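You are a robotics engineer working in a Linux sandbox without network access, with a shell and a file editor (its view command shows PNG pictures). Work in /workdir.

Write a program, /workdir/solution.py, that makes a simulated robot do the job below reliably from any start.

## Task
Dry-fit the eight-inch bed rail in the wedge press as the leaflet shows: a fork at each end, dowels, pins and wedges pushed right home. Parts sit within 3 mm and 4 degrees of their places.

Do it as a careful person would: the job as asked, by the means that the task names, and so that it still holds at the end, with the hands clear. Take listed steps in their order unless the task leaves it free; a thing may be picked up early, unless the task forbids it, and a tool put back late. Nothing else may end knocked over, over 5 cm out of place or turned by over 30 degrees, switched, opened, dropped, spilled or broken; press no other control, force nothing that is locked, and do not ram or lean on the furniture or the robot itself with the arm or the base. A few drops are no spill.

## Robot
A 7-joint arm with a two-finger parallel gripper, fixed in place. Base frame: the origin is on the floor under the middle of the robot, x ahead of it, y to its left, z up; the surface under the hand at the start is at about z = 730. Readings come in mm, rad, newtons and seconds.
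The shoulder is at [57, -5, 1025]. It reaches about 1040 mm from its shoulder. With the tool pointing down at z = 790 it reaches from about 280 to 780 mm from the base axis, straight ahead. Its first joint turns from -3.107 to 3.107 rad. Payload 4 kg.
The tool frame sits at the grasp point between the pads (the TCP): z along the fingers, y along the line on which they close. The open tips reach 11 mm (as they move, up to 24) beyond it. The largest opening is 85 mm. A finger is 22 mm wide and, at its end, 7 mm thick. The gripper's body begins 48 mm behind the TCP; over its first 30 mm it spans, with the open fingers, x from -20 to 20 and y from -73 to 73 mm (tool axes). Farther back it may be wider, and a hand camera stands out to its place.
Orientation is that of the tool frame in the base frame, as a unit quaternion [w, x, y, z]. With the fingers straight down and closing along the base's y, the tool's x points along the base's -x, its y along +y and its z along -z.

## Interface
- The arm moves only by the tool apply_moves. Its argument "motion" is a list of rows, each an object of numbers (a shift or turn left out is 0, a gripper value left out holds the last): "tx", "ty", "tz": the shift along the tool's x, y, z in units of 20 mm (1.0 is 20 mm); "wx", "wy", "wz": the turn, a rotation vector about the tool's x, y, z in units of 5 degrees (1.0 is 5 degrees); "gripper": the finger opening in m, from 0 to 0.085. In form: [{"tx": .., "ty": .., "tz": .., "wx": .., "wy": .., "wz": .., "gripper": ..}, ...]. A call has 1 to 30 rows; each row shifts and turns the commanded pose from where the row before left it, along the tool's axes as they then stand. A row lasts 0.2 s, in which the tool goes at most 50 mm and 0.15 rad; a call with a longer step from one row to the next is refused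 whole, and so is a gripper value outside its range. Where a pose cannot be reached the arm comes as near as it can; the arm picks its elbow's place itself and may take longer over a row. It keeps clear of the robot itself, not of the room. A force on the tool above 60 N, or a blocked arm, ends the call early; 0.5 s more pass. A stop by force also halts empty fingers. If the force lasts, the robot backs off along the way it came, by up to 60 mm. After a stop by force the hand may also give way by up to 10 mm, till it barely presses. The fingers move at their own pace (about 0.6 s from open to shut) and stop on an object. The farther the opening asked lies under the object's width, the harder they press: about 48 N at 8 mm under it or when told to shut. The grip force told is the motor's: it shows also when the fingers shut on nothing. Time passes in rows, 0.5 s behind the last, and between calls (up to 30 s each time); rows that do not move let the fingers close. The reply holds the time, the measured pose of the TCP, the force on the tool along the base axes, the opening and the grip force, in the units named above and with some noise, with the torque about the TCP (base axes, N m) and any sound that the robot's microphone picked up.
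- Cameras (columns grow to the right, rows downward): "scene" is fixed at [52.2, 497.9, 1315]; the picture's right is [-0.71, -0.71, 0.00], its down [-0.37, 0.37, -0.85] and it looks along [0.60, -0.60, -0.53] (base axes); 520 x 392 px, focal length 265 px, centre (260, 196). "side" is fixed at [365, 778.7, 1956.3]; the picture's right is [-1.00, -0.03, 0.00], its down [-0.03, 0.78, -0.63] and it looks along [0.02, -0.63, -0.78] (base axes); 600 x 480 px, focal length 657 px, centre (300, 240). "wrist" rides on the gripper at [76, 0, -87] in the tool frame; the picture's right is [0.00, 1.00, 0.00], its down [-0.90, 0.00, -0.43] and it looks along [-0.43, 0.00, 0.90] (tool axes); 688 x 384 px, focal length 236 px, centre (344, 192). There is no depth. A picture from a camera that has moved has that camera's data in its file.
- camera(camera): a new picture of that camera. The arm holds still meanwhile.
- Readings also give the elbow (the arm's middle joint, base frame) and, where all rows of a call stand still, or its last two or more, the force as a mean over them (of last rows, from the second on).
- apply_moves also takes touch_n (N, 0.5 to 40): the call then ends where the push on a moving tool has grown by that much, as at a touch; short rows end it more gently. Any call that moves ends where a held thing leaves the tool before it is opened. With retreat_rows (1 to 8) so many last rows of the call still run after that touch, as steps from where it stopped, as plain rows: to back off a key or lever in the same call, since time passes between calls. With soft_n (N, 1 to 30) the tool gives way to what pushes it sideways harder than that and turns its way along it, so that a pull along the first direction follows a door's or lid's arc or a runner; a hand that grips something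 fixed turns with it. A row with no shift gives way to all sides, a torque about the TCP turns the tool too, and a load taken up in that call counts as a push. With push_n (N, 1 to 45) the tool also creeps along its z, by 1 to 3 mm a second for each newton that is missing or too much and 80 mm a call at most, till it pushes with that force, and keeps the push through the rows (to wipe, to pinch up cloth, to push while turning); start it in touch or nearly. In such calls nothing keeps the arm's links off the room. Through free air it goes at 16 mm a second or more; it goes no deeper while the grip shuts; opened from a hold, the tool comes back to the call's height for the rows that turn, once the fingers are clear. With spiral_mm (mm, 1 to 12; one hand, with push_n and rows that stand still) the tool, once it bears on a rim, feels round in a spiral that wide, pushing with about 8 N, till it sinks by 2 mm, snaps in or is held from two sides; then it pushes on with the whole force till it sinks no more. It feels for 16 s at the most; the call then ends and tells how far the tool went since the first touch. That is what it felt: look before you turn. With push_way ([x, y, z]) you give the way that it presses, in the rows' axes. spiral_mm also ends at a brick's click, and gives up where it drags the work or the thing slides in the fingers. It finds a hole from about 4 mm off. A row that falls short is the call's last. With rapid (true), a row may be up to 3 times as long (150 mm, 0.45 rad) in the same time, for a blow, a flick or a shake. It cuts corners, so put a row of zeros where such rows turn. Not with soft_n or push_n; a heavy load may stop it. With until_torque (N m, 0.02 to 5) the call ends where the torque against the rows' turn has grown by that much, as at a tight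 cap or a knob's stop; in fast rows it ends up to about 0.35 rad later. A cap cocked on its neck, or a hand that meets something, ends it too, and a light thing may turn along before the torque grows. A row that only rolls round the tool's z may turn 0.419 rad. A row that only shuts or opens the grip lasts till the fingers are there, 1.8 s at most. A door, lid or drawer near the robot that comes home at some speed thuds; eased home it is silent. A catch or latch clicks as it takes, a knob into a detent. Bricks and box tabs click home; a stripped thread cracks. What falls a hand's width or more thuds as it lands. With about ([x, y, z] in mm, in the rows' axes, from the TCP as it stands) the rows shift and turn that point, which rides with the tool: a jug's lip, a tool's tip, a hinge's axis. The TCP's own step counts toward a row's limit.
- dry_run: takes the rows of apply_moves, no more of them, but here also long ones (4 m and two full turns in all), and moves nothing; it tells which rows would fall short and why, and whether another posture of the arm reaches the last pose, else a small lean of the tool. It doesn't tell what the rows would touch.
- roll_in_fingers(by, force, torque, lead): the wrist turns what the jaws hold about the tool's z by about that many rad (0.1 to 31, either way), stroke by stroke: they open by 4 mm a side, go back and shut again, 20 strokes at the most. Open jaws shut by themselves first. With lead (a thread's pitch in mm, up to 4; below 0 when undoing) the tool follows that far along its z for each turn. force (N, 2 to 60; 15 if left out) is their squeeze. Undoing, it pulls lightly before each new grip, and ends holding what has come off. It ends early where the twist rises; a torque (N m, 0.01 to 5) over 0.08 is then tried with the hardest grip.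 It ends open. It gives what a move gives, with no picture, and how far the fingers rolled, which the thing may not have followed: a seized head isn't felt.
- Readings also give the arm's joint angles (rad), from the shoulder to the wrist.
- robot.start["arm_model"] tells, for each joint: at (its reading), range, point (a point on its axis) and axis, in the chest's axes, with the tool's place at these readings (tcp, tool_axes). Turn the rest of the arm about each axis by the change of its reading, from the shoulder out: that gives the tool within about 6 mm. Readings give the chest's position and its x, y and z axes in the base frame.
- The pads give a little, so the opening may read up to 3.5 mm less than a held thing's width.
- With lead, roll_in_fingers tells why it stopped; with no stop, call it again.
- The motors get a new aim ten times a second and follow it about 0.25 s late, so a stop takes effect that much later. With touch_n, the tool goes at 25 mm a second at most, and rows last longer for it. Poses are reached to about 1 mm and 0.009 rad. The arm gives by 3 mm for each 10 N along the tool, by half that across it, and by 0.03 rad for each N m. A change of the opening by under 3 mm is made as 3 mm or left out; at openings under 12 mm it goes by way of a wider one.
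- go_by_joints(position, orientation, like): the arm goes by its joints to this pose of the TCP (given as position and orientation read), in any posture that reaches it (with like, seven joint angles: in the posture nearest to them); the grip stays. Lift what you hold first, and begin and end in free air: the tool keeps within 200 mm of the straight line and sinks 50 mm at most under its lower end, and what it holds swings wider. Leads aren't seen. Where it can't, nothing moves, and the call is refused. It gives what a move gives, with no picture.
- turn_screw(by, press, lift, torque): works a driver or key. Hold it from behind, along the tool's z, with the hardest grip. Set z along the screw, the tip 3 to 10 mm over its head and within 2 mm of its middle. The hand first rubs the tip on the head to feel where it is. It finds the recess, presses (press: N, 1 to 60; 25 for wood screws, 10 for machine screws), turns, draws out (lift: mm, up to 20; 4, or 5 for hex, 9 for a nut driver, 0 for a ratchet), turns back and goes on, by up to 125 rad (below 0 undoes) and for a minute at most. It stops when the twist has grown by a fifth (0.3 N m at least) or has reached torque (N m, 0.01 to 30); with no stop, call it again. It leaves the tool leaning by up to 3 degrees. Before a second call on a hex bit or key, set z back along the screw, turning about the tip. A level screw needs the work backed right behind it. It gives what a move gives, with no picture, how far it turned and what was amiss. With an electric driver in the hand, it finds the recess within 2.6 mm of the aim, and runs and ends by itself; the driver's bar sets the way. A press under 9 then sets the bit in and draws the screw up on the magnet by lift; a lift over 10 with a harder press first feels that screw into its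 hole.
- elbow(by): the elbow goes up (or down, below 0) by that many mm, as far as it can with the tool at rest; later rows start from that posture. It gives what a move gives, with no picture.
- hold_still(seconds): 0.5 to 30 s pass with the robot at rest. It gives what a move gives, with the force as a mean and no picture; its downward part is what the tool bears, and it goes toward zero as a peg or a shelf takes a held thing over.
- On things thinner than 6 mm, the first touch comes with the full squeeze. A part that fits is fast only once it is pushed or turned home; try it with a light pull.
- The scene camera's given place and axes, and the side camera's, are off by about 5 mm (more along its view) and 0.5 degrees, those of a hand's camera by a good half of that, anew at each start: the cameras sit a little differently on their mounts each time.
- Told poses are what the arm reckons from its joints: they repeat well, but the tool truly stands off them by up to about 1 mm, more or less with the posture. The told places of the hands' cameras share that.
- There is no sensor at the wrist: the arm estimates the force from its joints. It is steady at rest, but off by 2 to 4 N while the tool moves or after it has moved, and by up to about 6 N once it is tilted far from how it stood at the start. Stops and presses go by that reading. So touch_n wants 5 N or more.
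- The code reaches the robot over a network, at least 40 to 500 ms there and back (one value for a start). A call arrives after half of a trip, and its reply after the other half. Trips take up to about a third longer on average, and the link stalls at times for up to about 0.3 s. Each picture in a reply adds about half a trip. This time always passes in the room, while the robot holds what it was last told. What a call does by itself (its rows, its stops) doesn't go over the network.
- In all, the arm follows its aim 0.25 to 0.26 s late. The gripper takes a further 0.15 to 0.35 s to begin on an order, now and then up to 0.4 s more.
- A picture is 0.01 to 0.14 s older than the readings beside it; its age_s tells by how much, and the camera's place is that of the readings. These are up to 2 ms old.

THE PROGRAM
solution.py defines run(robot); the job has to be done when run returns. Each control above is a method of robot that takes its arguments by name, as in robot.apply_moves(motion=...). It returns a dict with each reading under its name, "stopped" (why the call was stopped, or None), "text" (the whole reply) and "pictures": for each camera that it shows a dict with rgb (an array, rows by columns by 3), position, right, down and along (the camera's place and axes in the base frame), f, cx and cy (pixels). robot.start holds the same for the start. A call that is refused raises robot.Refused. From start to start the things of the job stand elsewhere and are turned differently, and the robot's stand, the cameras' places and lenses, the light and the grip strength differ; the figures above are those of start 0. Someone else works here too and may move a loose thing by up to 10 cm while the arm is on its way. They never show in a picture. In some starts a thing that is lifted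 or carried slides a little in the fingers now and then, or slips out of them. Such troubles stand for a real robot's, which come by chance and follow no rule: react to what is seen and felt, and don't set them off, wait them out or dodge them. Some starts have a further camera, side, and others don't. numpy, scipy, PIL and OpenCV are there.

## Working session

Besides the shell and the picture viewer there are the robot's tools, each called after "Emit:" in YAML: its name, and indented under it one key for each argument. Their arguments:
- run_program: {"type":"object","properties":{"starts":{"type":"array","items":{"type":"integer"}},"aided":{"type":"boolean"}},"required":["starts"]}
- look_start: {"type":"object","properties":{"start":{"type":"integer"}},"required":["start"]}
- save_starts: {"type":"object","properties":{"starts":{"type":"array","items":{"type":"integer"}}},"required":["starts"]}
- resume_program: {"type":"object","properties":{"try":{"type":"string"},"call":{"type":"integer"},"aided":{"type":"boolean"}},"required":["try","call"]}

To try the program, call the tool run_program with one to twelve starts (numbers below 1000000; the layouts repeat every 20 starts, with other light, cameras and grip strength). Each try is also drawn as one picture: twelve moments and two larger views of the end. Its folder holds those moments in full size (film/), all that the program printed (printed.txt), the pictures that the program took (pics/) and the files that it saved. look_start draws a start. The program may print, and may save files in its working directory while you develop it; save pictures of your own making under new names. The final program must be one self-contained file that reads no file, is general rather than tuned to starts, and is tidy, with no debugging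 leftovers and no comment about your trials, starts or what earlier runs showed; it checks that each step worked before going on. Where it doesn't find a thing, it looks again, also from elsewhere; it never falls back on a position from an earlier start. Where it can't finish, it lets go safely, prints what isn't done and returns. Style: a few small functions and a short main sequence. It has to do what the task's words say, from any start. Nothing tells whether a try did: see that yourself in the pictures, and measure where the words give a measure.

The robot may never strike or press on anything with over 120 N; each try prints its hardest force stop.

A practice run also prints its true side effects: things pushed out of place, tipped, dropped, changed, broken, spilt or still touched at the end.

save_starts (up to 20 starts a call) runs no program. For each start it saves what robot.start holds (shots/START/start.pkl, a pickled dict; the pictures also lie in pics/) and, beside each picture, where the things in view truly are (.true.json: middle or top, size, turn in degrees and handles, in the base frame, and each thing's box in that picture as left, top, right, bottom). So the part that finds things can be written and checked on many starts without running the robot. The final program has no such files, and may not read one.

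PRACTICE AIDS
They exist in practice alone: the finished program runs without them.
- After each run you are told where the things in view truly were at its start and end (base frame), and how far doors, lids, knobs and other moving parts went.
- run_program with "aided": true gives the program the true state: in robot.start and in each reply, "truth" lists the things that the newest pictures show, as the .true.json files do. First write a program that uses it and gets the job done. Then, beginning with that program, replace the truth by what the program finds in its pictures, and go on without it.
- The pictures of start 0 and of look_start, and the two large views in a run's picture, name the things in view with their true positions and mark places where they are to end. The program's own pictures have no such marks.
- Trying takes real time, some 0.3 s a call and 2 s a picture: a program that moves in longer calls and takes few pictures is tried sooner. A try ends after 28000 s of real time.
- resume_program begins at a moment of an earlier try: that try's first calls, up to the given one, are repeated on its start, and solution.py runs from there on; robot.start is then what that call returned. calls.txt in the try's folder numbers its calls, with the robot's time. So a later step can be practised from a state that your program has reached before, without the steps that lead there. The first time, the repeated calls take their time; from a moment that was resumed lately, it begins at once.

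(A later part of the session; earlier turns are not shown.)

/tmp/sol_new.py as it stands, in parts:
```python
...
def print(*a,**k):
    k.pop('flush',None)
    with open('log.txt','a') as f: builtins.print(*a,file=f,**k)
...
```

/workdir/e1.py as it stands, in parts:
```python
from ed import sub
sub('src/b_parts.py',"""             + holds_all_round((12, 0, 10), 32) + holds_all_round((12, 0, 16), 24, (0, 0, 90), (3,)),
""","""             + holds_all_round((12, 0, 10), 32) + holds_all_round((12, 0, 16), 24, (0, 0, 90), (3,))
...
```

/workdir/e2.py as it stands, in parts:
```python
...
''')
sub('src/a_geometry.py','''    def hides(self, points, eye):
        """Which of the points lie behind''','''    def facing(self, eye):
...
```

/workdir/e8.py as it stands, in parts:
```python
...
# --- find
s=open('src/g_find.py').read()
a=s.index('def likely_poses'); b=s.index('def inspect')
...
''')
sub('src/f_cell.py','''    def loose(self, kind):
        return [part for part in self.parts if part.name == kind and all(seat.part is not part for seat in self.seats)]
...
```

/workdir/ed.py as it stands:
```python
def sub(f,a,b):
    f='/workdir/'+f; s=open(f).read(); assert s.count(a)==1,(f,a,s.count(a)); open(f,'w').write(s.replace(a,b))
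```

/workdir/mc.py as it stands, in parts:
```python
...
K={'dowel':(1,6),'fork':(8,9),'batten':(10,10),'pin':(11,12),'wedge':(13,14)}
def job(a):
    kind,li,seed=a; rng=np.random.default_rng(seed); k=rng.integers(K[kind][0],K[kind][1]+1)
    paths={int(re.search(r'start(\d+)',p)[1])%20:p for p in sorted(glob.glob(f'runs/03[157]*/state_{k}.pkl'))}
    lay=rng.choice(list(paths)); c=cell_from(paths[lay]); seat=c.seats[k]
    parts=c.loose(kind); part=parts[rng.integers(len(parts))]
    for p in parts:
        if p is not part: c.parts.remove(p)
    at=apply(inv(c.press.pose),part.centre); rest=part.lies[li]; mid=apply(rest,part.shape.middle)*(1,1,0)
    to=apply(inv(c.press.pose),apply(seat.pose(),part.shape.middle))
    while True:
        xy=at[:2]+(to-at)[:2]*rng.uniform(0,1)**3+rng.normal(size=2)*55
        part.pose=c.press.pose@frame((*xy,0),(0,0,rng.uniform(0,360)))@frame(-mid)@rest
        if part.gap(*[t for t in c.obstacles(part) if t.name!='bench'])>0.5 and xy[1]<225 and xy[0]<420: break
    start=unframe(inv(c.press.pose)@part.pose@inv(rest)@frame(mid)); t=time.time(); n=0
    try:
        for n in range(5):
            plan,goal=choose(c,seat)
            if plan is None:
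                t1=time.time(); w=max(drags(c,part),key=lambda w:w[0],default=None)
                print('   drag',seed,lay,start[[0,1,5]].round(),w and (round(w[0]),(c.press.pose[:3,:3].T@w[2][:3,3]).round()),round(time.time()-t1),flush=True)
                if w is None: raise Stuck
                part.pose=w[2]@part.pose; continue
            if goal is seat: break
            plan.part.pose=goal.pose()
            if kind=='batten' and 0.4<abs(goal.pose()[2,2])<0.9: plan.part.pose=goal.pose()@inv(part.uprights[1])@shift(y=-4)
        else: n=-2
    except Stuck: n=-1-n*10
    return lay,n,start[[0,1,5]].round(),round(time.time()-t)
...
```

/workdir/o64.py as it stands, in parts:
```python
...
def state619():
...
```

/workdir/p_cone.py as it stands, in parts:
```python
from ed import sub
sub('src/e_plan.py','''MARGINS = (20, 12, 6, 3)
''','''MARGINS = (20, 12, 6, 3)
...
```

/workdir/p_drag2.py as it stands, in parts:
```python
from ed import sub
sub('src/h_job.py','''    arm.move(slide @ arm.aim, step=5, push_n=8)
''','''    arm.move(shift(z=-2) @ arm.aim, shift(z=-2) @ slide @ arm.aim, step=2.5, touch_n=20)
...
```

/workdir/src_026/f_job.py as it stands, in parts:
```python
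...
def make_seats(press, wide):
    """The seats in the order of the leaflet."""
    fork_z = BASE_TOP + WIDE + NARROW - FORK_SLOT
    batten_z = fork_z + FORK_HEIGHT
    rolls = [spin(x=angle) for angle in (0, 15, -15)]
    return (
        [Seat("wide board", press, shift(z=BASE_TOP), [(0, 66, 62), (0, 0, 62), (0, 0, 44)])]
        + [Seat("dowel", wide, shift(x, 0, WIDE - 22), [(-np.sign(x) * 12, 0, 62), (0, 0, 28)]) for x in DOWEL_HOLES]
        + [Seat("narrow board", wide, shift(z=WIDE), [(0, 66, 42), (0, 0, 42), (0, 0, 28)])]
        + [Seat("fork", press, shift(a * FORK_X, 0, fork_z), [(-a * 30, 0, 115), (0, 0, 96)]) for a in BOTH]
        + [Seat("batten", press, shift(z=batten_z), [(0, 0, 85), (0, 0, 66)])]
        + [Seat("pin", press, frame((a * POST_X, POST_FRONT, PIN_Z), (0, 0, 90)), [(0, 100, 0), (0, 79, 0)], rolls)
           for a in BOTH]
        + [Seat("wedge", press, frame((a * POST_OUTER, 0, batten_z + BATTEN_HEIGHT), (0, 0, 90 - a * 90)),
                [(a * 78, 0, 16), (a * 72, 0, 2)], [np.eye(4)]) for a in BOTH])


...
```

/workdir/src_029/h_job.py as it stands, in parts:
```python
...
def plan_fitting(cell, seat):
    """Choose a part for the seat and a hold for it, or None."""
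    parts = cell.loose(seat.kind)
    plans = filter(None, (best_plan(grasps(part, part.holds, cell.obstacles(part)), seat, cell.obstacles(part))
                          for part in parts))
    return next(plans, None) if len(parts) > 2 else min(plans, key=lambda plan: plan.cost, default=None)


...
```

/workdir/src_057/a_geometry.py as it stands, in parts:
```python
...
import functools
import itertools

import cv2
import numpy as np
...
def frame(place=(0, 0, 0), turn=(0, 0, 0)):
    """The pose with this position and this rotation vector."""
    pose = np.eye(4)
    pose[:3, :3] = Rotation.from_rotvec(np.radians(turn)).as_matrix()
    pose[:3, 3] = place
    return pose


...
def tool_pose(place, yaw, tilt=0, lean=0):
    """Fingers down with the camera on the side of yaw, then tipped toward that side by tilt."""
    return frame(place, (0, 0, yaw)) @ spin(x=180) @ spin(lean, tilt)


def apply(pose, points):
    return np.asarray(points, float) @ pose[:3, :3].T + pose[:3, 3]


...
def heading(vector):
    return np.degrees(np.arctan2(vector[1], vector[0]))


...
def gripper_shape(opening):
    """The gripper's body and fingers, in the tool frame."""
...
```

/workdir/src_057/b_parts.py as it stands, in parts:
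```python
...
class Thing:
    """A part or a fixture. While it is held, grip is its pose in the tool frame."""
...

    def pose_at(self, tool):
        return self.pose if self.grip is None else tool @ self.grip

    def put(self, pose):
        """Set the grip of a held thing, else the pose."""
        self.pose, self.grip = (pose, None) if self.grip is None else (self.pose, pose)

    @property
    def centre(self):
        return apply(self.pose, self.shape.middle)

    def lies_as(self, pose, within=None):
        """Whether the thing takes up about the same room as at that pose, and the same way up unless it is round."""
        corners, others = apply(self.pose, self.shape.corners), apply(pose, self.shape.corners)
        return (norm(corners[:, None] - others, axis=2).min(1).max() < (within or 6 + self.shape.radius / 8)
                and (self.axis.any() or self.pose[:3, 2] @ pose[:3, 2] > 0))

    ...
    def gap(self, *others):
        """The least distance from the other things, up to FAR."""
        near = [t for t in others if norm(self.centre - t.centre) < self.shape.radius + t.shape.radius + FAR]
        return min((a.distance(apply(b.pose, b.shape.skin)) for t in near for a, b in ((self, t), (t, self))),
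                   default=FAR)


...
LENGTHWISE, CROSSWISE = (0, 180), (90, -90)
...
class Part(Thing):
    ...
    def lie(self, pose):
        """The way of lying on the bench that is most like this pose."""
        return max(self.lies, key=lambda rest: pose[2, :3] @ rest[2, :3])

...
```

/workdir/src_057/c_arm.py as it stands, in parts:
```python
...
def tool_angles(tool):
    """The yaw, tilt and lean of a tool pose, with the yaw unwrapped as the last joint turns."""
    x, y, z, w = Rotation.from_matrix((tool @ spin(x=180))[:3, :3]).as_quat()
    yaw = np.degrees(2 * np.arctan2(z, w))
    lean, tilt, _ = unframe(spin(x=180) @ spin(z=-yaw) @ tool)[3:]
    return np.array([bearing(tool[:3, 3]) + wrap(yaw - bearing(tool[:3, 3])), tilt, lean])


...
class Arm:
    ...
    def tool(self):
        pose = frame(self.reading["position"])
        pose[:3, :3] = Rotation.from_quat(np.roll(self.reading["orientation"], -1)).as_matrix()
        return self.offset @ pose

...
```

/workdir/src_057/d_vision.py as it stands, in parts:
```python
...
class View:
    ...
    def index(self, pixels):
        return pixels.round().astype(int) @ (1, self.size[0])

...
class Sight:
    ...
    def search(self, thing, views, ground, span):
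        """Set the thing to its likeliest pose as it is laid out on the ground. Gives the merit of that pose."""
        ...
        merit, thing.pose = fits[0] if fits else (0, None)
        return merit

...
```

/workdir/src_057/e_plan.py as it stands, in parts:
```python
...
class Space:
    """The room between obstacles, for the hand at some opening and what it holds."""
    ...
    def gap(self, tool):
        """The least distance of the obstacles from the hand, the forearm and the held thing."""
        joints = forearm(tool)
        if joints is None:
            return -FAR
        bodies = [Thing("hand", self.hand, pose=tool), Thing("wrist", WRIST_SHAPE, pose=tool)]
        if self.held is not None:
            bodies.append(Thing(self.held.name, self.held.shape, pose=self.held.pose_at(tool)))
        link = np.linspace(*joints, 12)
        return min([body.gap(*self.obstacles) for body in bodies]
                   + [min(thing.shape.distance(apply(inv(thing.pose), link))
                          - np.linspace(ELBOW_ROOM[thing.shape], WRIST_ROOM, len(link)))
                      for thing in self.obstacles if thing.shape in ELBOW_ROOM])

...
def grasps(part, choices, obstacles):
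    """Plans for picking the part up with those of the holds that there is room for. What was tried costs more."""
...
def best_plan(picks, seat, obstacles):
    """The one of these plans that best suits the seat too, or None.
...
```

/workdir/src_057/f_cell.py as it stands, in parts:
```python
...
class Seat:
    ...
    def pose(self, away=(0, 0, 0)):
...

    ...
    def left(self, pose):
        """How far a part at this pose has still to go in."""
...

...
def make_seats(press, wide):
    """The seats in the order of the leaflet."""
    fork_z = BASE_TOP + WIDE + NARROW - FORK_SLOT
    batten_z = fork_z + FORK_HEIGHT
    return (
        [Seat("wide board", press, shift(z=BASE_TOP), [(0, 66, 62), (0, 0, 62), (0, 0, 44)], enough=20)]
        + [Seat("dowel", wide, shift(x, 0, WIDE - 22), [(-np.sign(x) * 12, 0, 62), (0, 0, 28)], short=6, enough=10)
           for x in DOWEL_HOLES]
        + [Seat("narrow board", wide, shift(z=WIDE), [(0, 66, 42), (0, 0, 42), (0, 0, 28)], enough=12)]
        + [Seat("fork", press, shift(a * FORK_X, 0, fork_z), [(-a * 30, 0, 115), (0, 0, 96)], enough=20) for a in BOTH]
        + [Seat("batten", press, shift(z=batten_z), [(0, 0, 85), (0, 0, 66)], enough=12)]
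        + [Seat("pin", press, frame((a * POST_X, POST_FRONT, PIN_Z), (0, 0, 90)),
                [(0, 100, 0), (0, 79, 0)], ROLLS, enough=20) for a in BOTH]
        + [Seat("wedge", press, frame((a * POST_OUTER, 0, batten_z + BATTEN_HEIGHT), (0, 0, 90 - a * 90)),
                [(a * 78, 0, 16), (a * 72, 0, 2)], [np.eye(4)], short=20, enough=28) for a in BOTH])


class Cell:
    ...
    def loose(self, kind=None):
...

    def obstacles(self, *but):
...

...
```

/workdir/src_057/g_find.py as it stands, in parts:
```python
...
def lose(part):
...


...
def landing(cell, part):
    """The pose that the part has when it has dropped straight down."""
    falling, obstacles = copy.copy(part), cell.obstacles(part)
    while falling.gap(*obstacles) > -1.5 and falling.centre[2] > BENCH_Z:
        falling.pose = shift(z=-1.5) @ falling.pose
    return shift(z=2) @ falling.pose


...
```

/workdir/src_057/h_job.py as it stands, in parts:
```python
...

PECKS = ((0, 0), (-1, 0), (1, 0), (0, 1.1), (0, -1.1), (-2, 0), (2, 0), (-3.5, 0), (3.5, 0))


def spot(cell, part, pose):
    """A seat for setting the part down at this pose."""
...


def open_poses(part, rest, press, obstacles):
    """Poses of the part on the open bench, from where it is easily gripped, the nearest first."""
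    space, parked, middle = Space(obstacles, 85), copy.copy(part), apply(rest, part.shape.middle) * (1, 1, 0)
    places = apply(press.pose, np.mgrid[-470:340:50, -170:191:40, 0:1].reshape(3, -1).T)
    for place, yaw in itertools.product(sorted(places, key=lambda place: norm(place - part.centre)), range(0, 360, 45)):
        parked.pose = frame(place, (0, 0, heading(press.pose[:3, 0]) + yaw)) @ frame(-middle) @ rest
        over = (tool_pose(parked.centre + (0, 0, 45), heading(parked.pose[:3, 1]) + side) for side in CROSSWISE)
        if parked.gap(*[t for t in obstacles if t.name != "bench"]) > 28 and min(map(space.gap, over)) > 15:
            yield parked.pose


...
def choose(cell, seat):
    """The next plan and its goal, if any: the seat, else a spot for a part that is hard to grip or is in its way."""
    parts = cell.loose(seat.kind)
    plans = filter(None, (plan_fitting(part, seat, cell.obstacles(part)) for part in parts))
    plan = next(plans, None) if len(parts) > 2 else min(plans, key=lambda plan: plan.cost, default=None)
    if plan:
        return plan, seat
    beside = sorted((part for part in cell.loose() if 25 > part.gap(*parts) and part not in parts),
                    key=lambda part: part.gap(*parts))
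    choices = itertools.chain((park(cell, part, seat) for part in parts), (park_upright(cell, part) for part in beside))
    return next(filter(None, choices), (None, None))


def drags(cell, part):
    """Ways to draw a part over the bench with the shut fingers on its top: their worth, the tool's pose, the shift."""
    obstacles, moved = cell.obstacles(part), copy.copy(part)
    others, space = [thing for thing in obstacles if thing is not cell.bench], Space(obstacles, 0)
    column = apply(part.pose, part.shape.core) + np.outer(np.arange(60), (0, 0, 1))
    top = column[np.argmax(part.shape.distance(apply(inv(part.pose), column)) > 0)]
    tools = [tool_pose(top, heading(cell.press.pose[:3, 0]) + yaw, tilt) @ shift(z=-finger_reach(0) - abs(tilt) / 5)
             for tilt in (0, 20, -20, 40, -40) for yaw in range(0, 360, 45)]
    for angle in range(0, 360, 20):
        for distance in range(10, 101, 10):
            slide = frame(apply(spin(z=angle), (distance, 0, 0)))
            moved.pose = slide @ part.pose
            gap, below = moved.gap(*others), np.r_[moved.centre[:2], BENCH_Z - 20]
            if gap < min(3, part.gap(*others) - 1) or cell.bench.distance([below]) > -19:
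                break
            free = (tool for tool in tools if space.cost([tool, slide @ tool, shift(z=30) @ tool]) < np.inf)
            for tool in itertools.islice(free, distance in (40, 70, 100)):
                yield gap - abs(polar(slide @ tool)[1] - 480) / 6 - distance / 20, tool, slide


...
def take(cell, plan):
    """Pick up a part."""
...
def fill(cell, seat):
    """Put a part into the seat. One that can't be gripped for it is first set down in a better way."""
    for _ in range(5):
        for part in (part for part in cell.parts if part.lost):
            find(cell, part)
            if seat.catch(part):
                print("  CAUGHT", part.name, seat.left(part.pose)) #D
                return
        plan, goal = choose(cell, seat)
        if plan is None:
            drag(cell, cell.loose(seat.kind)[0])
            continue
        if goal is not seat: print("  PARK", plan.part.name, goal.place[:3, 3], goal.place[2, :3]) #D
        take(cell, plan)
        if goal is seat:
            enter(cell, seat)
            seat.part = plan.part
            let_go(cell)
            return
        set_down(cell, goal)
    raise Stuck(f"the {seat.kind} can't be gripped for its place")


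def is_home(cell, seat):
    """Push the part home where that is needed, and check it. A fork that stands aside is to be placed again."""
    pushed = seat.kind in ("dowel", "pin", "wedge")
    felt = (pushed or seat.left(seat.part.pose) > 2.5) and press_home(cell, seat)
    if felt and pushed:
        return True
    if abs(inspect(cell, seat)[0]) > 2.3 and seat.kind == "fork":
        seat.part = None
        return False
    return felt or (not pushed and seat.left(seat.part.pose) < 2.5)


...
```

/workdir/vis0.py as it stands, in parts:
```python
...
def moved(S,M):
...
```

```bash
cd /workdir && for d in runs/0[345]*; do [ -f $d/log.txt ] && { a=$(grep -E '^  (mouth|in wide)' $d/log.txt | awk '/in wide/{print prev; print} {prev=$0}' | tr -s ' ' | cut -c1-120 | tr '\n' '|'); [ -n "$a" ] && echo "${d:5} $a"; }; done | tail -75 | sed 's/in wide board//g; s/mouth/m/g; s/stopped in row[^|]*/stop/g' | cut -c1-330
```

```text
031_start161  m [-0.05 -1.01 0.02 0.01 0.11 0.15]|  [0. 0. 0.] [ 0.14 -0.6 0.51 -0.04 -0.01 0.14] [0.2 0.8 2.1] None|
031_start167  m [ 0.4 -0.63 1.06 0.01 -0.05 0.25]|  [0. 0. 0.] [ 0.53 -0.63 0.58 0.02 -0.21 0.09] [ 0. -1. 4.7] None|
031_start168  m [ 0.23 -0.65 -0.05 0.04 -0.19 -0.27]|  [0. 0. 0.] [ 0.51 -0.67 0.51 -0.04 -0.13 0. ] [-0.3 2.3 1.8] None|
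031_start172  m [ 0.31 -0.12 0.68 0.07 -0.19 -0.13]|  [0. 0. 0.] [-0.46 -0.11 0.74 0.08 0.43 -0.13] [1.6 2.2 1.7] None|
031_start174  m [ 0.4 0.09 0.42 -0.02 0.06 0.12]|  [0. 0. 0.] [ 0.04 -0.35 0.24 -0.01 -0.11 0.12] [-1. 1.3 4.3] None|
031_start177  m [-0.25 -0.63 0.38 -0.03 0.01 0.14]|  [0. 0. 0.] [ 0.09 -0.34 0.44 -0.03 0.01 0.11] [-1.6 1.3 2.7] None|
032_start180  m [-0.01 0.2 -0.08 -0.09 0.04 0.04]|  [0. 0. 0.] [ 0.56 -0.59 0.53 -0.09 -0.12 0.06] [0.7 0.2 3.7] None|
032_start183  m [-0.25 0.04 -0.22 0.12 0.09 0.08]|  [0. 0. 0.] [ 0.64 -0.48 0.76 0.14 -0.17 0.18] [0.6 0.9 2.3] None|
032_start185  m [-0.17 0.05 -0.18 0.08 0.06 0.15]|  [0. 0. 0.] [ 0.01 0.03 0.39 0.08 0.06 -0.03] [-0.2 -1.8 3.1] None|
033_start186  m [ 0.52 -0.39 0.56 0.03 -0.14 0.04]|  [0. 0. 0.] [-5.42 0.04 26.84 0.27 -0.4 -0.1 ] [-1.1 1. -4. ] stop| m [ 0.82 0.14 0.8 -0.14 -0.13 -0.11]|  [0. 0.9 0. ] [ 0.25 0.3 0.46 0.03 -0.12 0.06] [0.5 1.1 3.5] None|
033_start189  m [ 0.15 -0.49 -0.58 -0.18 -0.24 -0.22]|  [0. 0. 0.] [-0.76 -0.25 0.4 -0. 0.16 -0.22] [0.7 0.4 2.9] None|
033_start191  m [-0.73 0.85 0.37 0.02 0.15 0.14]|  [0. 0. 0.] [ 0.39 -0.29 0.4 -0.06 -0.1 0.06] [ 0. -0.4 -3.2] stop|
035_start200  m [ 0.59 0.83 -0.69 -0.03 -0.06 -0.23]|  [0. 0. 0.] [-0.46 -0.73 35.92 0.13 0.1 -0.23] [-1.6 1.2 -4.3] stop| m [-0.63 -0.42 0.31 0.14 0.09 -0.18]|  [0. 0.9 0. ] [-0.04 0.02 34.91 0.3 0.42 -0.18] [-2. 0.7 -2.9] stop| m [-0.51 0.51 -0.1 0.13 -0.05 -0.18]|  [ 0. -0.9 0. ] [ 0.05 -0.28 34.3 0.38 0.51 0.06] [-1.5 3.3 -1
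035_start202  m [ 1.48 -0.42 0.13 -0.06 -0.07 0.07]|  [0. 0. 0.] [-9.95 -3.01 26.23 -0.8 0.23 -0.54] [-1.7 -0.1 -3.7] stop|
035_start203  m [-0.16 -0.52 0.49 -0.03 0.16 -0.07]|  [0. 0. 0.] [ 0.15 -0.48 0.51 -0.03 0.15 -0.07] [-0.4 -0.5 2.7] None|
035_start204  m [-0.03 -0.01 -0.26 0.18 -0.05 -0.22]|  [0. 0. 0.] [-0.26 -0.57 0.61 0.03 -0.11 -0.2 ] [-2.1 0.6 2.7] None|
035_start205  m [ 0.12 -0.03 0.21 0.06 0.14 0.12]|  [0. 0. 0.] [ 0.74 -0.38 0.57 0.02 0.05 0.08] [0.3 1.7 3.3] None|
035_start206  m [ 0.11 -0.36 0.07 -0.11 0.09 -0.13]|  [0. 0. 0.] [ 0.49 -0.52 0.1 -0.11 -0.07 -0.18] [0.2 0.3 1.1] None|
035_start209  m [ 0.01 -0.37 -0.87 -0.08 0.04 0.08]|  [0. 0. 0.] [ 0.75 -0.37 0.35 -0.18 -0.17 0.17] [-0.5 0.4 3. ] None|
035_start211  m [-0.44 0.21 0.68 -0.06 0.04 0.17]|  [0. 0. 0.] [ 0.36 -0.08 -0.05 0.02 -0.05 0.18] [-1.5 -1.5 2.7] None|
035_start213  m [-0.03 -0.23 0.2 -0.1 -0.07 -0.02]|  [0. 0. 0.] [ 0.18 0.57 0.26 0.07 -0.08 -0.07] [-1.4 1. 1.2] None|
035_start215  m [ 0.09 0.07 0.24 -0.02 -0.06 -0.1 ]|  [0. 0. 0.] [-0.09 -0.16 0.52 -0.02 -0.06 -0.18] [ 1.9 -0.4 2.2] None|
035_start216  m [-0.45 0.44 0.81 -0.08 0.09 -0.29]|  [0. 0. 0.] [-0.29 -0.42 0.37 -0.07 0.08 -0.27] [-0.3 0.1 2.7] None|
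035_start218  m [-0.4 -0.67 -0.17 -0.23 0.05 -0.11]|  [0. 0. 0.] [ 0.21 -0.71 0.77 -0.38 -0.12 -0.1 ] [2.1 1.1 2.6] None|
037_start202  m [-0.28 -0.61 -0.31 -0.09 0.28 -0.03]|  [0. 0. 0.] [ 0.22 0.06 0.17 0.01 0.32 -0.02] [ 1.4 -0.4 -1.3] None| m [ 0.94 -0.26 0.65 -0.11 -0.07 0.2 ]|  [0. 0. 0.] [ 0.24 -0.57 35.36 -0.12 -0.69 0.2 ] [-2.5 -1.2 -0.2] None| m [-0.21 -0.43 -0.03 -0.11 -0.1 0.13]|  [-1. 0. 0.] [-0.7 -0.09 35.17 -0.08 -0.61 0.23] [-1.7 -1
037_start208  m [-0.88 -0.93 0.29 -0.13 0.27 -0.01]|  [0. 0. 0.] [ 0.34 -0.25 0.36 0.11 0.04 0.11] [ 1.6 -0.6 2. ] None| m [ 0. -0.22 -0.29 0.01 -0.12 0.03]|  [0. 0. 0.] [-0.2 -0.3 0.47 0.01 -0.13 0.03] [0.1 0.7 4.8] None|
037_start214  m [ 0.14 -0.24 -0.57 0.12 -0.07 0.01]|  [0. 0. 0.] [ 0.26 0.21 -0.1 0.12 -0.07 0.01] [-2.5 0.4 2.8] None| m [-0.05 0.5 0.95 0.24 -0.03 -0.1 ]|  [0. 0. 0.] [-0.02 -0.27 0.17 0.15 -0.12 -0.02] [-2.9 0.9 3.3] None|
037_start217  m [ 0.13 0.05 -0.27 0.04 0.12 -0.11]|  [0. 0. 0.] [ 0.05 -1.02 0.19 -0.07 0.08 0.02] [-1.5 -1.5 0.6] None| m [-0.18 -0.35 1.03 -0.09 0.03 -0.24]|  [0. 0. 0.] [-0.21 -0.27 0.67 -0.14 -0.08 0.01] [ 0.6 -1.3 3. ] None|
040_start101  m [-0.31 -0.01 0.03 -0. 0.12 -0.03]|  [0. 0. 0.] [-0.05 -0.35 0.2 -0. 0.11 -0.02] [ 0.1 -1. 2.8] None|
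040_start103  m [ 1.15 0.05 -0.14 -0.09 -0.22 -0.22]|  [0. 0. 0.] [-0.17 -0.41 0.62 -0.15 -0.08 -0.08] [-0.6 2.4 3.5] None|
040_start105  m [ 0.18 0.11 -0.1 0.24 -0.07 0.2 ]|  [0. 0. 0.] [-0.16 -0.48 0.78 0.24 -0.06 0.03] [-0.3 3.4 4. ] None|
040_start108  m [-0.91 0.17 0.04 0.03 0.08 0.03]|  [0. 0. 0.] [-0.28 -0.66 0.42 0.03 0.06 0.02] [-1.3 -1.5 0.6] None|
041_start101  m [-0.41 0.34 -0.05 0.18 0.08 0.03]|  [0. 0. 0.] [ 0.39 -0.48 0.32 0.03 0.01 -0.08] [1.1 0. 4. ] None|
041_start109  m [ 0.26 -0.75 0.79 -0.13 -0.12 0.09]|  [0. 0. 0.] [-0.02 -0.79 0.51 -0.14 -0.12 0.07] [-1.8 2.2 2.9] None|
041_start112  m [-0.6 -0.06 -0.07 -0.07 0.14 -0.16]|  [0. 0. 0.] [ 0.35 -0.03 0.63 0.03 0.1 -0.16] [0.9 0.7 3.4] None|
041_start115  m [ 0.65 -0.09 0.03 -0.19 -0.08 -0.03]|  [0. 0. 0.] [-0.07 0.15 0.71 -0.04 -0.09 0.06] [-2.7 -1.3 2.3] None|
043_start412  m [-0.37 -0.2 0.33 0.04 0. -0.01]|  [0. 0. 0.] [-0.27 -0.54 0.56 0.08 0.12 -0.03] [-1.4 -0.5 1. ] None|
043_start414  m [-0.25 -0.05 0.77 0.1 0.05 0.09]|  [0. 0. 0.] [-0.06 0.04 27.19 0.12 0.17 0.09] [ 0.8 1.6 -3.9] stop| m [ 0.16 -0.19 -0.39 0. -0.18 0.04]|  [-1. 0. 0.] [-0.29 -0.86 27.32 -0.11 -0.17 0.04] [-0.6 1.8 -1.1] stop| m [-1.56 0.1 -0.12 0.02 0.05 0.1 ]|  [1. 0. 0.] [ 1.28 -0.61 27.4 -0.09 0.05 0.09] [ 0.1 1. -3.1] stop|
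043_start420  m [-0.84 -0.44 0.27 -0.01 0.29 0.04]|  [0. 0. 0.] [ 0.69 -0.2 0.84 -0. -0.2 0.05] [-1.6 1.2 -1.3] stop|
043_start423  m [ 0.5 0.51 0.89 0.2 -0.11 -0.06]|  [0. 0. 0.] [-0.01 -0.9 0.28 0.09 -0.07 0.06] [-0.2 -1.3 -0.6] stop|
045_start424  m [-0.13 -1.34 0.33 -0.11 0.15 0.12]|  [0. 0. 0.] [-0.34 -0.22 0.39 -0. 0.09 -0.03] [-1.7 0. 4. ] None|
045_start425  m [-0.17 -0.01 0.12 0.15 0.08 0.07]|  [0. 0. 0.] [ 0.3 -0.92 0.72 0.15 0.08 0.08] [-1.2 0.6 4.5] None|
045_start426  m [ 0.24 -0.82 0.87 -0.24 -0.08 -0.02]|  [0. 0. 0.] [ 0.22 -0.64 0.13 -0.24 -0.07 -0.03] [-0.4 2.2 -0.2] None|
045_start427  m [ 0.41 0.09 1.23 0.08 -0.26 0.1 ]|  [0. 0. 0.] [ 0.46 -0.64 0.4 -0.01 -0.18 0.03] [-2.7 4.5 1.3] None|
045_start428  m [ 0.09 -0.22 -0.17 0.07 -0.17 0. ]|  [0. 0. 0.] [-0.23 -0.64 0.08 0.07 -0.19 -0.01] [-0.9 -0.6 2.6] None|
045_start429  m [-0.49 -0.21 -0.02 -0.09 0.01 -0.06]|  [0. 0. 0.] [ 0.77 -0.24 0.74 0.01 -0.04 -0.06] [-1.9 1.9 2.6] None|
045_start430  m [ 0.11 1.33 -0.03 0.35 0.01 0.15]|  [0. 0. 0.] [ 0.36 -0.22 0.33 0.35 -0.16 -0.03] [-1.4 1.8 3.4] None|
045_start431  m [ 0.37 0.17 0.67 0.13 -0.11 0.02]|  [0. 0. 0.] [ 0.08 -0.58 0.26 0.13 -0.12 0.09] [-1.9 0.8 2.5] None|
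045_start432  m [ 0.37 0.21 0.02 0.11 -0.08 0.37]|  [0. 0. 0.] [-0.39 -1.06 0.86 -0.08 0.36 -0.09] [-1.4 -1. 4.6] None|
045_start433  m [ 0.14 -0.72 -0.22 -0.05 0.03 -0.22]|  [0. 0. 0.] [-0.07 -0.33 34.59 -0.05 -0.61 -0.3 ] [-0.8 -2.5 -2.6] stop| m [ 0.29 -0.46 -0.51 -0.12 -0.07 0.15]|  [-1. 0. 0.] [-0.62 -0.57 34.2 -0.13 -0.72 0.07] [-0.1 -3. -1. ] None| m [-0.41 -0.74 -0.4 -0.13 -0.25 0.2 ]|  [1. 0. 0.] [ 0.44 -0.04 35.01 -0.13 -0.73 0.2 ] [-1.
045_start434  m [-0.39 0.11 0.3 0.09 0.05 -0.33]|  [0. 0. 0.] [-0.35 -0.52 0.31 0.09 0.03 -0.29] [-0.8 -1.5 2.8] None|
045_start435  m [ 0.63 -0.6 0.06 -0.16 -0.15 0.01]|  [0. 0. 0.] [ 0.01 -0.36 0.59 -0.16 -0.15 0.07] [-2.2 -0.6 1.3] None|
046_start440  m [ 0.49 0.43 -0.93 0.09 -0.17 0.23]|  [0. 0. 0.] [ 0.08 -0.35 1.43 0.09 -0.49 0.22] [ 0.4 0.7 -3. ] stop|
046_start443  m [-0.03 -0.1 0.5 -0.05 0.03 -0.25]|  [0. 0. 0.] [-0.33 -0.29 0.59 -0.05 0.02 -0.19] [-0.7 -0.6 2.4] None|
046_start446  m [ 0.9 0.24 0.49 0.03 -0.07 0.07]|  [0. 0. 0.] [ 0.03 -0.09 0.92 0.04 -0.07 0.06] [-0.5 0.1 3.2] None|
046_start452  m [-0.24 0.27 -0.42 0.03 0.05 0.15]|  [0. 0. 0.] [ 0.21 -0.07 0.79 -0.07 0.1 0.16] [-2.4 0.9 4.8] None|
047_start456  m [-0.34 0.83 -0.22 0.06 0.04 -0.31]|  [0. 0. 0.] [-0. -0.08 0.67 0.07 0.03 -0.2 ] [ 0.1 -1.8 4.3] None|
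047_start457  m [ 0.98 -0.19 -0.51 -0.09 -0.19 0.01]|  [0. 0. 0.] [ 0.02 -0.47 0.31 -0.09 -0.2 0.02] [-0.3 3.7 2.1] None|
047_start458  m [-0.34 0.33 -0.24 0.06 0.11 -0.03]|  [0. 0. 0.] [ 0.64 -0.32 0.33 -0.1 -0.06 0.04] [-3.4 -0.9 4.2] None|
047_start459  m [-0.03 -0.66 -0.11 -0.17 0.13 -0.02]|  [0. 0. 0.] [ 0.98 -0.29 33.39 -0.04 0.45 -0.13] [1.2 1.8 0.1] None| m [-0.35 0.44 -0.21 0.04 -0.27 0.05]|  [-1. 0. 0.] [-0.84 -0.51 37.08 0.07 0.09 0.05] [ 1.1 0.7 -4.2] stop| m [-0.99 -0.27 -0.99 0.07 0.15 0.16]|  [1. 0. 0.] [ 1.11 -0.23 0. 0.21 -0.39 0.09] [-1.9 0.7 2.5] N
047_start460  m [-0.24 0.49 0.43 0.12 0.09 0.04]|  [0. 0. 0.] [ 0.09 -0.48 0.63 -0.2 -0.08 -0.03] [-1.3 -0.2 -2.3] stop|
047_start461  m [ 0.14 0.13 0.16 0.13 -0.05 -0. ]|  [0. 0. 0.] [ 0.51 -0.43 0.22 0.08 -0.16 0.1 ] [-0.8 1.4 1.5] None|
047_start462  m [-0.1 -0.62 0.25 0.08 0.17 -0.02]|  [0. 0. 0.] [-0.18 -0.26 0.47 0.03 0.07 -0.11] [-0.2 -1.9 2.3] None|
047_start463  m [-0.61 0.21 0.17 -0.04 0.14 -0.07]|  [0. 0. 0.] [ 0.62 -0.35 0.44 -0.19 0.07 -0.07] [-0.8 0.9 2.3] None|
047_start469  m [-0.15 0.72 0.58 -0.06 -0.01 0.01]|  [0. 0. 0.] [ 0.34 -0.67 0.13 -0.21 -0.09 0.03] [-1.6 2.4 2.9] None|
047_start471  m [ 0.69 0.25 0.27 0.14 -0.04 -0.11]|  [0. 0. 0.] [ 0.56 -0.09 0.29 0.06 -0.12 -0.11] [-2.1 1.5 0.5] None|
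048_start478  m [-0.24 -0.18 0.22 0.11 0.03 0.06]|  [0. 0. 0.] [ 0.46 -0.59 0.9 0.03 -0.22 0.12] [-2.6 0.2 3. ] None|
048_start481  m [ 0.12 0.17 0.75 0.18 0.02 -0.13]|  [0. 0. 0.] [-0.56 -0.27 0.32 -0.04 0.1 -0.13] [-2.4 0.2 3.7] None|
048_start482  m [ 0.35 0.13 0.28 0.2 -0.2 -0.09]|  [0. 0. 0.] [-0.21 -0.22 0.6 0.09 -0.15 -0.08] [0.5 2. 2.6] None|
048_start487  m [ 0.12 0.55 -0.15 0.06 -0.07 -0.08]|  [0. 0. 0.] [ 0.21 -0.13 0.87 0.06 0.07 -0.07] [ 2.1 1.6 -2.7] stop|
051_start507  m [ 0.4 -0.58 0.25 -0.32 -0.07 0.1 ]|  [0. 0. 0.] [ 0.1 -0.19 0.62 -0.16 -0.08 0.08] [1. 0. 1.2] None|
052_start527  m [-1.7 0.74 -1.05 -0.08 0.12 0.02]|  [0. 0. 0.] [ 0.25 -0.48 27.54 -0.21 0.12 0.04] [-1.1 0.2 1.9] stop| m [-0.04 -0.16 0.3 0.02 0.12 0.06]|  [-1. 0. 0.] [-0.56 -0.05 27.23 0.01 0.12 -0.04] [-1.2 0.3 -1.9] stop| m [-0.77 -0.11 -1.72 0.02 -0.22 -0.02]|  [1. 0. 0.] [ 1.32 0.12 26.97 -0.09 -0.11 0.11] [ 1. 0.4 -0.3] 
052_start528  m [ 0.63 -0.47 -0.27 0.11 -0.14 -0.19]|  [0. 0. 0.] [-0.5 -0.43 0.8 0.03 -0.06 -0.1 ] [-1.4 0.7 4. ] None|
053_start542  m [-0.06 -0.18 -0.12 -0.16 0.05 0.16]|  [0. 0. 0.] [-0.04 -0.1 0.86 -0.06 0. -0.35] [0.2 1.1 2.4] None| m [-0.21 -0.29 -0.54 0.08 0.07 0.06]|  [0. 0. 0.] [ 0.08 -0.21 0.24 0.08 0.07 0.06] [0.5 1. 3.1] None| m [ 0.44 0.4 0.01 -0.01 0.02 0.02]|  [0. 0. 0.] [ 0.44 -0.71 0.01 -0.11 0.07 0.01] [ 3.1 -0.8 2.2] None| m [-
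053_start547  m [ 0.86 1.37 -0.42 0.08 -0.03 -0.17]|  [0. 0. 0.] [ 0.06 -1.18 0.37 -0.08 -0.19 -0.1 ] [ 0.1 0.4 -0.8] None| m [ 0.76 -0.06 -0.16 -0.09 -0.3 -0.07]|  [0. 0. 0.] [-0.1 -0.47 0.7 -0.1 -0.31 -0.08] [2.1 0.7 2. ] None|
```

```bash
cd /workdir && cat > o67.py <<'E'
from o64 import *
c,seat,part=state619(); obs=c.obstacles(part); rest=part.lies[1]
others=[t for t in obs if t.name!='bench']; middle=apply(rest,part.shape.middle)*(1,1,0)
choices=[h for h in part.spare if h.tool[2,2]<-0.42 and h.opening-h.width>10 and h.penalty<12]
print(len(choices))
def good(xy):
    out=''
    for yaw in (0,45,90,135):
        parked=copy.copy(part); parked.pose=c.press.pose@frame((*xy,0),(0,0,yaw))@frame(-middle)@rest
        g=parked.gap(*others)
        if g<8: out+=' '; continue
        over=[tool_pose(parked.centre+(0,0,45),heading(parked.pose[:3,1])+s) for s in CROSSWISE]
        strict=g>28 and min(map(Space(obs,85).gap,over))>15
        ok=any(True for _ in grasps(parked,choices,obs))
        out+=('G' if strict else 'g') if ok else ('x' if strict else '.')
    return out
xs=range(-520,431,50); ys=range(210,-211,-40)
t=time.time()
with Pool(2) as p: R=p.map(good,[(x,y) for y in ys for x in xs],1)
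print('    ',*[f'{x:4d}' for x in xs])
for i,y in enumerate(ys): print(f'{y:4d}',*R[i*len(xs):(i+1)*len(xs)])
print(time.time()-t)
E
timeout 570 python o67.py 2>&1 | tail -30
```

```text
36
     -520 -470 -420 -370 -320 -270 -220 -170 -120  -70  -20   30   80  130  180  230  280  330  380  430
 210 .... .... .... .    .    .  . ..   .         .              .         .    . .. .... .... xxx. GGG.
 170 .... .... ....                                                               .       .... .... GgG.
 130 .... .... ....                ....  .        ....  ..       .  . .... ....  ...                ggg.
  90 x..x  .   .  . .    .    .     ..        .   .... . ..           .... .... ....      .         ggg.
  50 x...            ..              .                                          ....      .... .... GgG.
  10 x... .  .  .                    .                                          ....      .... x... GGG.
 -30 .... ....  ...      .    .      .                                          ....      .... .... ..g.
 -70                                                                             ...                ..g.
-110                                    .... .... .... x... x... .... .... .... ....      .         ..g.
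-150                                    .... ...x xx.x xx.x xx.x xx.x xx.x .... .... .  . .... .... ..g.
-190                                    .... .... .... .... .... .... .... .... .... .... .... .... ..g.
24.739359140396118
```

```bash
cd /workdir && sed -i 's/ and h.penalty<12\]/]/' o67.py && timeout 570 python o67.py 2>&1 | tail -30
```

```text
108
     -520 -470 -420 -370 -320 -270 -220 -170 -120  -70  -20   30   80  130  180  230  280  330  380  430
 210 ..gg .ggg .ggg .    .    .  . ..   .         .              .         .    . .. gg.. gg.g GGGg GGGg
 170 g.gg ...g .g.g                                                               .       .g.. ggg. GgGg
 130 .... .... g...                gg..  .        g..g  ..       g  . gg.. gg..  ...                gggg
  90 x..x  .   g  . .    .    .     g.        .   g... g ..           .g.. gg.. ....      .         gggg
  50 x...            ..              .                                          ....      .... .gg. GgGg
  10 x..g .  .  .                    .                                          ....      .g.. xgg. GGGg
 -30 .... ....  ...      .    .      .                                          ....      .g.. .gg. ..gg
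 -70                                                                             ...                ..gg
-110                                    g... g... .... x... x... .... g... g... g...      .         ..gg
-150                                    gg.. gg.x xG.x xx.x xx.G xxgG Gx.G g..g g... g  . .... ..g. ..gg
-190                                    gg.. gg.. .gg. ..g. ..gg ..gg ...g g..g g... g... .... ..g. ..gg
59.62828207015991
```

```bash
cd /workdir && python - <<'E'
from ed import sub
s=open('src/h_job.py').read()
a=s.index('def open_poses'); b=s.index('def drags')
new='''def open_poses(part, rest, press, obstacles, room=1.0):
    """Poses of the part on the open bench, with this share of the room for an easy grip, the nearest first."""
    space, parked, middle = Space(obstacles, 85 * room), copy.copy(part), apply(rest, part.shape.middle) * (1, 1, 0)
    places = apply(press.pose, np.mgrid[-470:390:50, -170:191:40, 0:1].reshape(3, -1).T)
    for place, yaw in itertools.product(sorted(places, key=lambda place: norm(place - part.centre)), range(0, 360, 45)):
        parked.pose = frame(place, (0, 0, heading(press.pose[:3, 0]) + yaw)) @ frame(-middle) @ rest
        over = (tool_pose(parked.centre + (0, 0, 45), heading(parked.pose[:3, 1]) + side) for side in CROSSWISE)
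        if (parked.gap(*[t for t in obstacles if t.name != "bench"]) > 28 * room
                and (room < 1 or min(map(space.gap, over)) > 15)):
            yield parked.pose


def pickups(part, rest, obstacles):
    """Plans for picking the part up with the holds that can set it down in this way."""
    choices = [hold for hold in part.spare if (rest @ hold.tool)[2, 2] < -0.42
               and apply(rest @ hold.tool, gripper_shape(round(hold.width + 8)).corners)[:, 2].min() > 1]
    return (plan for plan in grasps(part, choices, obstacles)
            if Space([part], plan.hold.opening).gap(plan.pose @ plan.hold.tool) > 1)


def parkings(cell, part, rest, next_rests, room):
    """Plans and spots for setting the part down in this way, from where it can be turned on to one of the next."""
    obstacles, parked = cell.obstacles(part), copy.copy(part)
    picks, end = list(pickups(part, rest, obstacles)), time.process_time() + SEARCH_SECONDS
    for parked.pose in open_poses(part, rest, cell.press, obstacles, room) if picks else ():
        if time.process_time() > end:
            return
        plan = best_plan(picks, spot(cell, part, parked.pose), obstacles)
        if plan and (not next_rests or any(any(pickups(parked, way, obstacles)) for way in next_rests)):
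            yield plan, spot(cell, part, parked.pose)


def best_parking(cell, part, rests, next_rests=()):
    """The best of the nearest plans and spots for setting the part down in one of these ways, or None."""
    for room in 1, 0.5:
        choices = (choice for rest in rests for choice in parkings(cell, part, rest, next_rests, room))
        if best := min(itertools.islice(choices, 12), key=lambda choice: choice[0].cost, default=None):
            return best
    return None


def park(cell, part):
    """A plan and a spot that bring a part nearer to a good grip: upright, tipped over, or just into the open."""
    tipped = part.lies[1:2]
    return (best_parking(cell, part, part.uprights) or best_parking(cell, part, tipped, part.uprights)
            or best_parking(cell, part, [part.lie(part.pose)], part.uprights + tipped))


def choose(cell, seat):
    """The next plan and its goal, if any: the seat, else a spot for a part that is hard to grip or is in its way."""
    parts = cell.loose(seat.kind)
    plans = filter(None, (plan_fitting(part, seat, cell.obstacles(part)) for part in parts))
    plan = next(plans, None) if len(parts) > 2 else min(plans, key=lambda plan: plan.cost, default=None)
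    if plan:
        return plan, seat
    beside = sorted((part for part in cell.loose() if 25 > part.gap(*parts) and part not in parts),
                    key=lambda part: part.gap(*parts))
    choices = itertools.chain((park(cell, part) for part in parts),
                              (best_parking(cell, part, part.uprights) for part in beside))
    return next(filter(None, choices), (None, None))


'''
open('src/h_job.py','w').write(s[:a]+new+s[b:])
sub('src/h_job.py','(-3.5, 0), (3.5, 0))\n','(-3.5, 0), (3.5, 0))\nSEARCH_SECONDS = 30\n')
sub('src/a_geometry.py','import itertools\n','import itertools\nimport time\n')
sub('src/f_cell.py','(0, 0, 62), (0, 0, 44)], enough=20)]','(0, 0, 62), (0, 0, 44)])]')
sub('src/h_job.py','''    """Push the part home where that is needed, and check it. A fork that stands aside is to be placed again."""''','''    """Push the part home where that is needed, and check it. One that has caught or stands aside is placed again."""''')
sub('src/h_job.py','''        return True
    if abs(inspect''','''        return True
    if seat.part.long and seat.base is cell.press and seat.left(seat.part.pose) > seat.enough:
        lose(seat.part)
    if abs(inspect''')
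E
cat > o68.py <<'E'
from o64 import *
c,seat,part=state619()
for n in range(4):
    t=time.time(); plan,goal=choose(c,seat)
    if plan is None: print('none',time.time()-t); break
    print(round(time.time()-t),round(plan.cost),tool_angles(plan.pose@plan.hold.tool),goal is seat or (apply(inv(c.press.pose)@goal.pose(),part.shape.middle),goal.pose()[2,2],tool_angles(goal.pose()@plan.hold.tool)),flush=True)
    if goal is seat: break
    plan.part.pose=goal.pose()
E
timeout 500 python o68.py
```

```text
40 46 [-128.95    0.05   -0.06] (array([ -70.01, -130.  ,    4.65]), np.float64(2.222110985782528e-16), array([-89.94,  -0.  ,  -0.  ]))
5 42 [-89.94  30.    -0.  ] (array([379.95, 190.02,  21.8 ]), np.float64(1.0), array([ 90.06, -60.  ,  -0.  ]))
0 6 [ 0.06 -0.   -0.  ] True
```

```bash
cd /workdir && (timeout 560 python mc.py dowel 30 1) 2>&1 | tail -12
```

```text
   drag 8 17 [-378.   36.  141.] (-24, array([-4., 40.,  0.])) 0
dowel 1 {1: 11, 2: 14, -2: 1, 3: 3, 0: 1} max t 48
    17:[-378, 36, 141]
```

```bash
cd /workdir && (timeout 570 python mc.py fork 16 2 1) 2>&1 | tail -32
```

```text
   drag 8 17 [-426.   27.   39.] None 0
   drag 11 8 [-426.   39. -136.] None 1
fork 2 {2: 13, -1: 2, 1: 1} max t 16
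    17:[-426, 27, 39] 8:[-426, 39, -136]
fork 1 {2: 7, 1: 9} max t 16
    
```

```bash
cd /workdir && sed -i "s|^            if goal is seat: break|            if VERB: print('   step',seed,round(plan.cost),tool_angles(plan.pose@plan.hold.tool).round(),goal is seat or (apply(inv(c.press.pose)@goal.pose(),part.shape.middle).round(),goal.pose()[2,:3].round(1)),plan.part.name,flush=True)\n&|; s|^K={|VERB=False\nK={|" mc.py && cat > o69.py <<'E'
import mc,sys
mc.VERB=True
print(mc.job((sys.argv[1],int(sys.argv[2]),int(sys.argv[3]))))
E
timeout 200 python o69.py dowel 1 8 & (timeout 400 python mc.py pin 12 1) 2>&1 | tail -12; wait
```

```text
   step 8 1 [-125.   30.   -0.] (array([380., -10.,  22.]), array([ 0., -0.,  1.])) fork
   drag 7 9 [-319.   59.   -2.] (10, array([33., 23., -0.])) 0
   drag 9 16 [-233.   -1.  -78.] (7, array([ 0., 40., -0.])) 1
pin 1 {0: 7, 1: 3, 2: 1, -2: 1} max t 14
    8:[-306, 67, -176]
   step 8 13 [-46.   0.  -0.] (array([-402.,  208.,   33.]), array([-0.,  0.,  1.])) pin
   drag 8 17 [-378.   36.  141.] (-24, array([-4., 40.,  0.])) 0
   step 8 59 [-84.  30.  -0.] (array([-220.,  110.,    5.]), array([-1.,  0.,  0.])) dowel
   step 8 41 [-0. 30.  0.] (array([380., 190.,  22.]), array([-0., -0.,  1.])) dowel
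(np.int64(17), -2, array([-378.,   36.,  141.]), 50)
```

```bash
cd /workdir && (timeout 570 python mc.py wedge 12 1 2 3 4) 2>&1 | tail -32
```

```text
wedge 1 {2: 9, 1: 2, -2: 1} max t 8
    6:[-156, 164, 119]
   drag 5 15 [-80.  70.  19.] (-4, array([-61.,  35.,  -0.])) 1
wedge 2 {2: 7, 1: 2, 3: 3} max t 13
    
wedge 3 {2: 12} max t 15
    
   drag 2 14 [-26. 106.  99.] (-17, array([-61.,  35.,   0.])) 1
wedge 4 {2: 5, 4: 1, 3: 6} max t 16
    
```

```bash
cd /workdir && cat > o70.py <<'E'
import mc,sys,numpy as np
from multiprocessing import Pool
kind,li,lay=sys.argv[1],int(sys.argv[2]),int(sys.argv[3])
mc.VERB=True
for s in range(12):
    rng=np.random.default_rng(s); k=rng.integers(mc.K[kind][0],mc.K[kind][1]+1)
    import glob,re
    paths={int(re.search(r'start(\d+)',p)[1])%20:p for p in sorted(glob.glob(f'runs/03[157]*/state_{k}.pkl'))}
    if rng.choice(list(paths))==lay: print(mc.job((kind,li,s)))
E
timeout 300 python o70.py wedge 1 6 > a.txt & timeout 300 python o70.py pin 1 8 > b.txt; wait; cat a.txt b.txt
```

```text
   step 6 14 [-61. -30.  -0.] (array([-170.,  190.,   45.]), array([-1., -0.,  0.])) wedge
   step 6 40 [-45. -30.  -0.] (array([ 280., -170.,   10.]), array([-0.,  0.,  1.])) wedge
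   step 6 6 [ 0. 10. -0.] (array([ 280., -170.,   10.]), array([-0.,  0.,  1.])) wedge
   step 6 6 [ 0. 10. -0.] (array([ 280., -170.,   10.]), array([-0.,  0.,  1.])) wedge
   step 6 6 [ 0. 10. -0.] (array([ 280., -170.,   10.]), array([-0.,  0.,  1.])) wedge
(np.int64(6), -2, array([-156.,  164.,  119.]), 8)
   step 11 31 [-87.  19.  15.] (array([-470.,  110.,   11.]), array([-0., -0.,  1.])) pin
   step 11 10 [-90.  -0.  -0.] (array([-470.,  110.,   11.]), array([-0., -0.,  1.])) pin
   step 11 10 [-90.  -0.  -0.] (array([-470.,  110.,   11.]), array([-0., -0.,  1.])) pin
   step 11 10 [-90.  -0.  -0.] (array([-470.,  110.,   11.]), array([-0., -0.,  1.])) pin
   step 11 10 [-90.  -0.  -0.] (array([-470.,  110.,   11.]), array([-0., -0.,  1.])) pin
(np.int64(8), -2, array([-306.,   67., -176.]), 7)
```

```bash
cd /workdir && python - <<'E'
from ed import sub
s=open('src/h_job.py').read()
a=s.index('def parkings'); b=s.index('def choose')
new='''def parkings(cell, part, rest, room):
    """Plans and spots for setting the part down in this way, for as long as a search may take."""
    obstacles, end = cell.obstacles(part), time.process_time() + SEARCH_SECONDS
    picks = list(pickups(part, rest, obstacles))
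    poses = open_poses(part, rest, cell.press, obstacles, room) if picks else ()
    for pose in itertools.takewhile(lambda _: time.process_time() < end, poses):
        if plan := best_plan(picks, spot(cell, part, pose), obstacles):
            yield plan, spot(cell, part, pose)


def best_parking(cell, part, rests, suits=lambda parked: True):
    """The best of the nearest parkings that suit what is to come, or None. The part ends in the first of the rests."""
    for room in 1, 0.5:
        choices = ((plan, goal) for rest in rests for plan, goal in parkings(cell, part, rest, room)
                   if suits(part.at(goal.pose() @ inv(rest) @ rests[0])))
        if best := min(itertools.islice(choices, 12), key=lambda choice: choice[0].cost, default=None):
            return best
    return None


def park(cell, part, seat):
    """A plan and a spot that bring a part nearer to a good grip: upright, tipped over, or just into the open."""
    obstacles, tipped = cell.obstacles(part), part.lies[1:2]

    def leads_to(rests):
        return lambda parked: any(any(pickups(parked, rest, obstacles)) for rest in rests)

    return (best_parking(cell, part, part.uprights, lambda parked: plan_fitting(parked, seat, obstacles))
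            or best_parking(cell, part, tipped, leads_to(part.uprights))
            or best_parking(cell, part, [part.lie(part.pose)], leads_to(part.uprights + tipped)))


'''
open('src/h_job.py','w').write(s[:a]+new+s[b:])
sub('src/h_job.py','(park(cell, part) for part in parts)','(park(cell, part, seat) for part in parts)')
sub('src/h_job.py','''    space, parked, middle = Space(obstacles, 85 * room), copy.copy(part), apply(rest, part.shape.middle) * (1, 1, 0)''','''    space, middle = Space(obstacles, 85), apply(rest, part.shape.middle) * (1, 1, 0)''')
sub('src/h_job.py','''        parked.pose = frame(place, (0, 0, heading(press.pose[:3, 0]) + yaw)) @ frame(-middle) @ rest''','''        parked = part.at(frame(place, (0, 0, heading(press.pose[:3, 0]) + yaw)) @ frame(-middle) @ rest)''')
sub('src/h_job.py','''    obstacles, moved = cell.obstacles(part), copy.copy(part)
''','''    obstacles = cell.obstacles(part)
''')
sub('src/h_job.py','''            moved.pose = slide @ part.pose
''','''            moved = part.at(slide @ part.pose)
''')
sub('src/h_job.py','''is first set down in a better way."""
    for _ in range(5):''','''is first set down in a better way."""
    for _ in range(8):''')
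sub('src/b_parts.py','''    @property
    def centre(self):''','''    def at(self, pose):
        """A copy of the thing at this pose."""
        other = copy.copy(self)
        other.pose, other.grip = pose, None
        return other

    @property
    def centre(self):''')
sub('src/g_find.py','''    falling, obstacles = copy.copy(part), cell.obstacles(part)''','''    falling, obstacles = part.at(part.pose), cell.obstacles(part)''')
sub('src/e_plan.py','''bodies.append(Thing(self.held.name, self.held.shape, pose=self.held.pose_at(tool)))''','''bodies.append(self.held.at(self.held.pose_at(tool)))''')
E
sed -i 's/for n in range(5):/for n in range(8):/' mc.py
timeout 300 python o70.py wedge 1 6 > a.txt & timeout 300 python o70.py pin 1 8 > b.txt; wait; cat a.txt b.txt; (timeout 400 python mc.py batten 12 1) 2>&1 | tail -22
```

```text
   step 6 14 [-61. -30.  -0.] (array([-170.,  190.,   45.]), array([-1., -0.,  0.])) wedge
   step 6 40 [-45. -30.  -0.] (array([ 230., -170.,   10.]), array([-0.,  0.,  1.])) wedge
   step 6 20 [90. 10. -0.] True wedge
(np.int64(6), 2, array([-156.,  164.,  119.]), 5)
   step 11 31 [-87.  19.  15.] (array([-220.,  190.,   11.]), array([-0., -0.,  1.])) pin
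   step 11 36 [-180.    0.   -0.] True pin
(np.int64(8), 1, array([-306.,   67., -176.]), 6)
batten 1 {1: 11, 2: 1} max t 7
    
```

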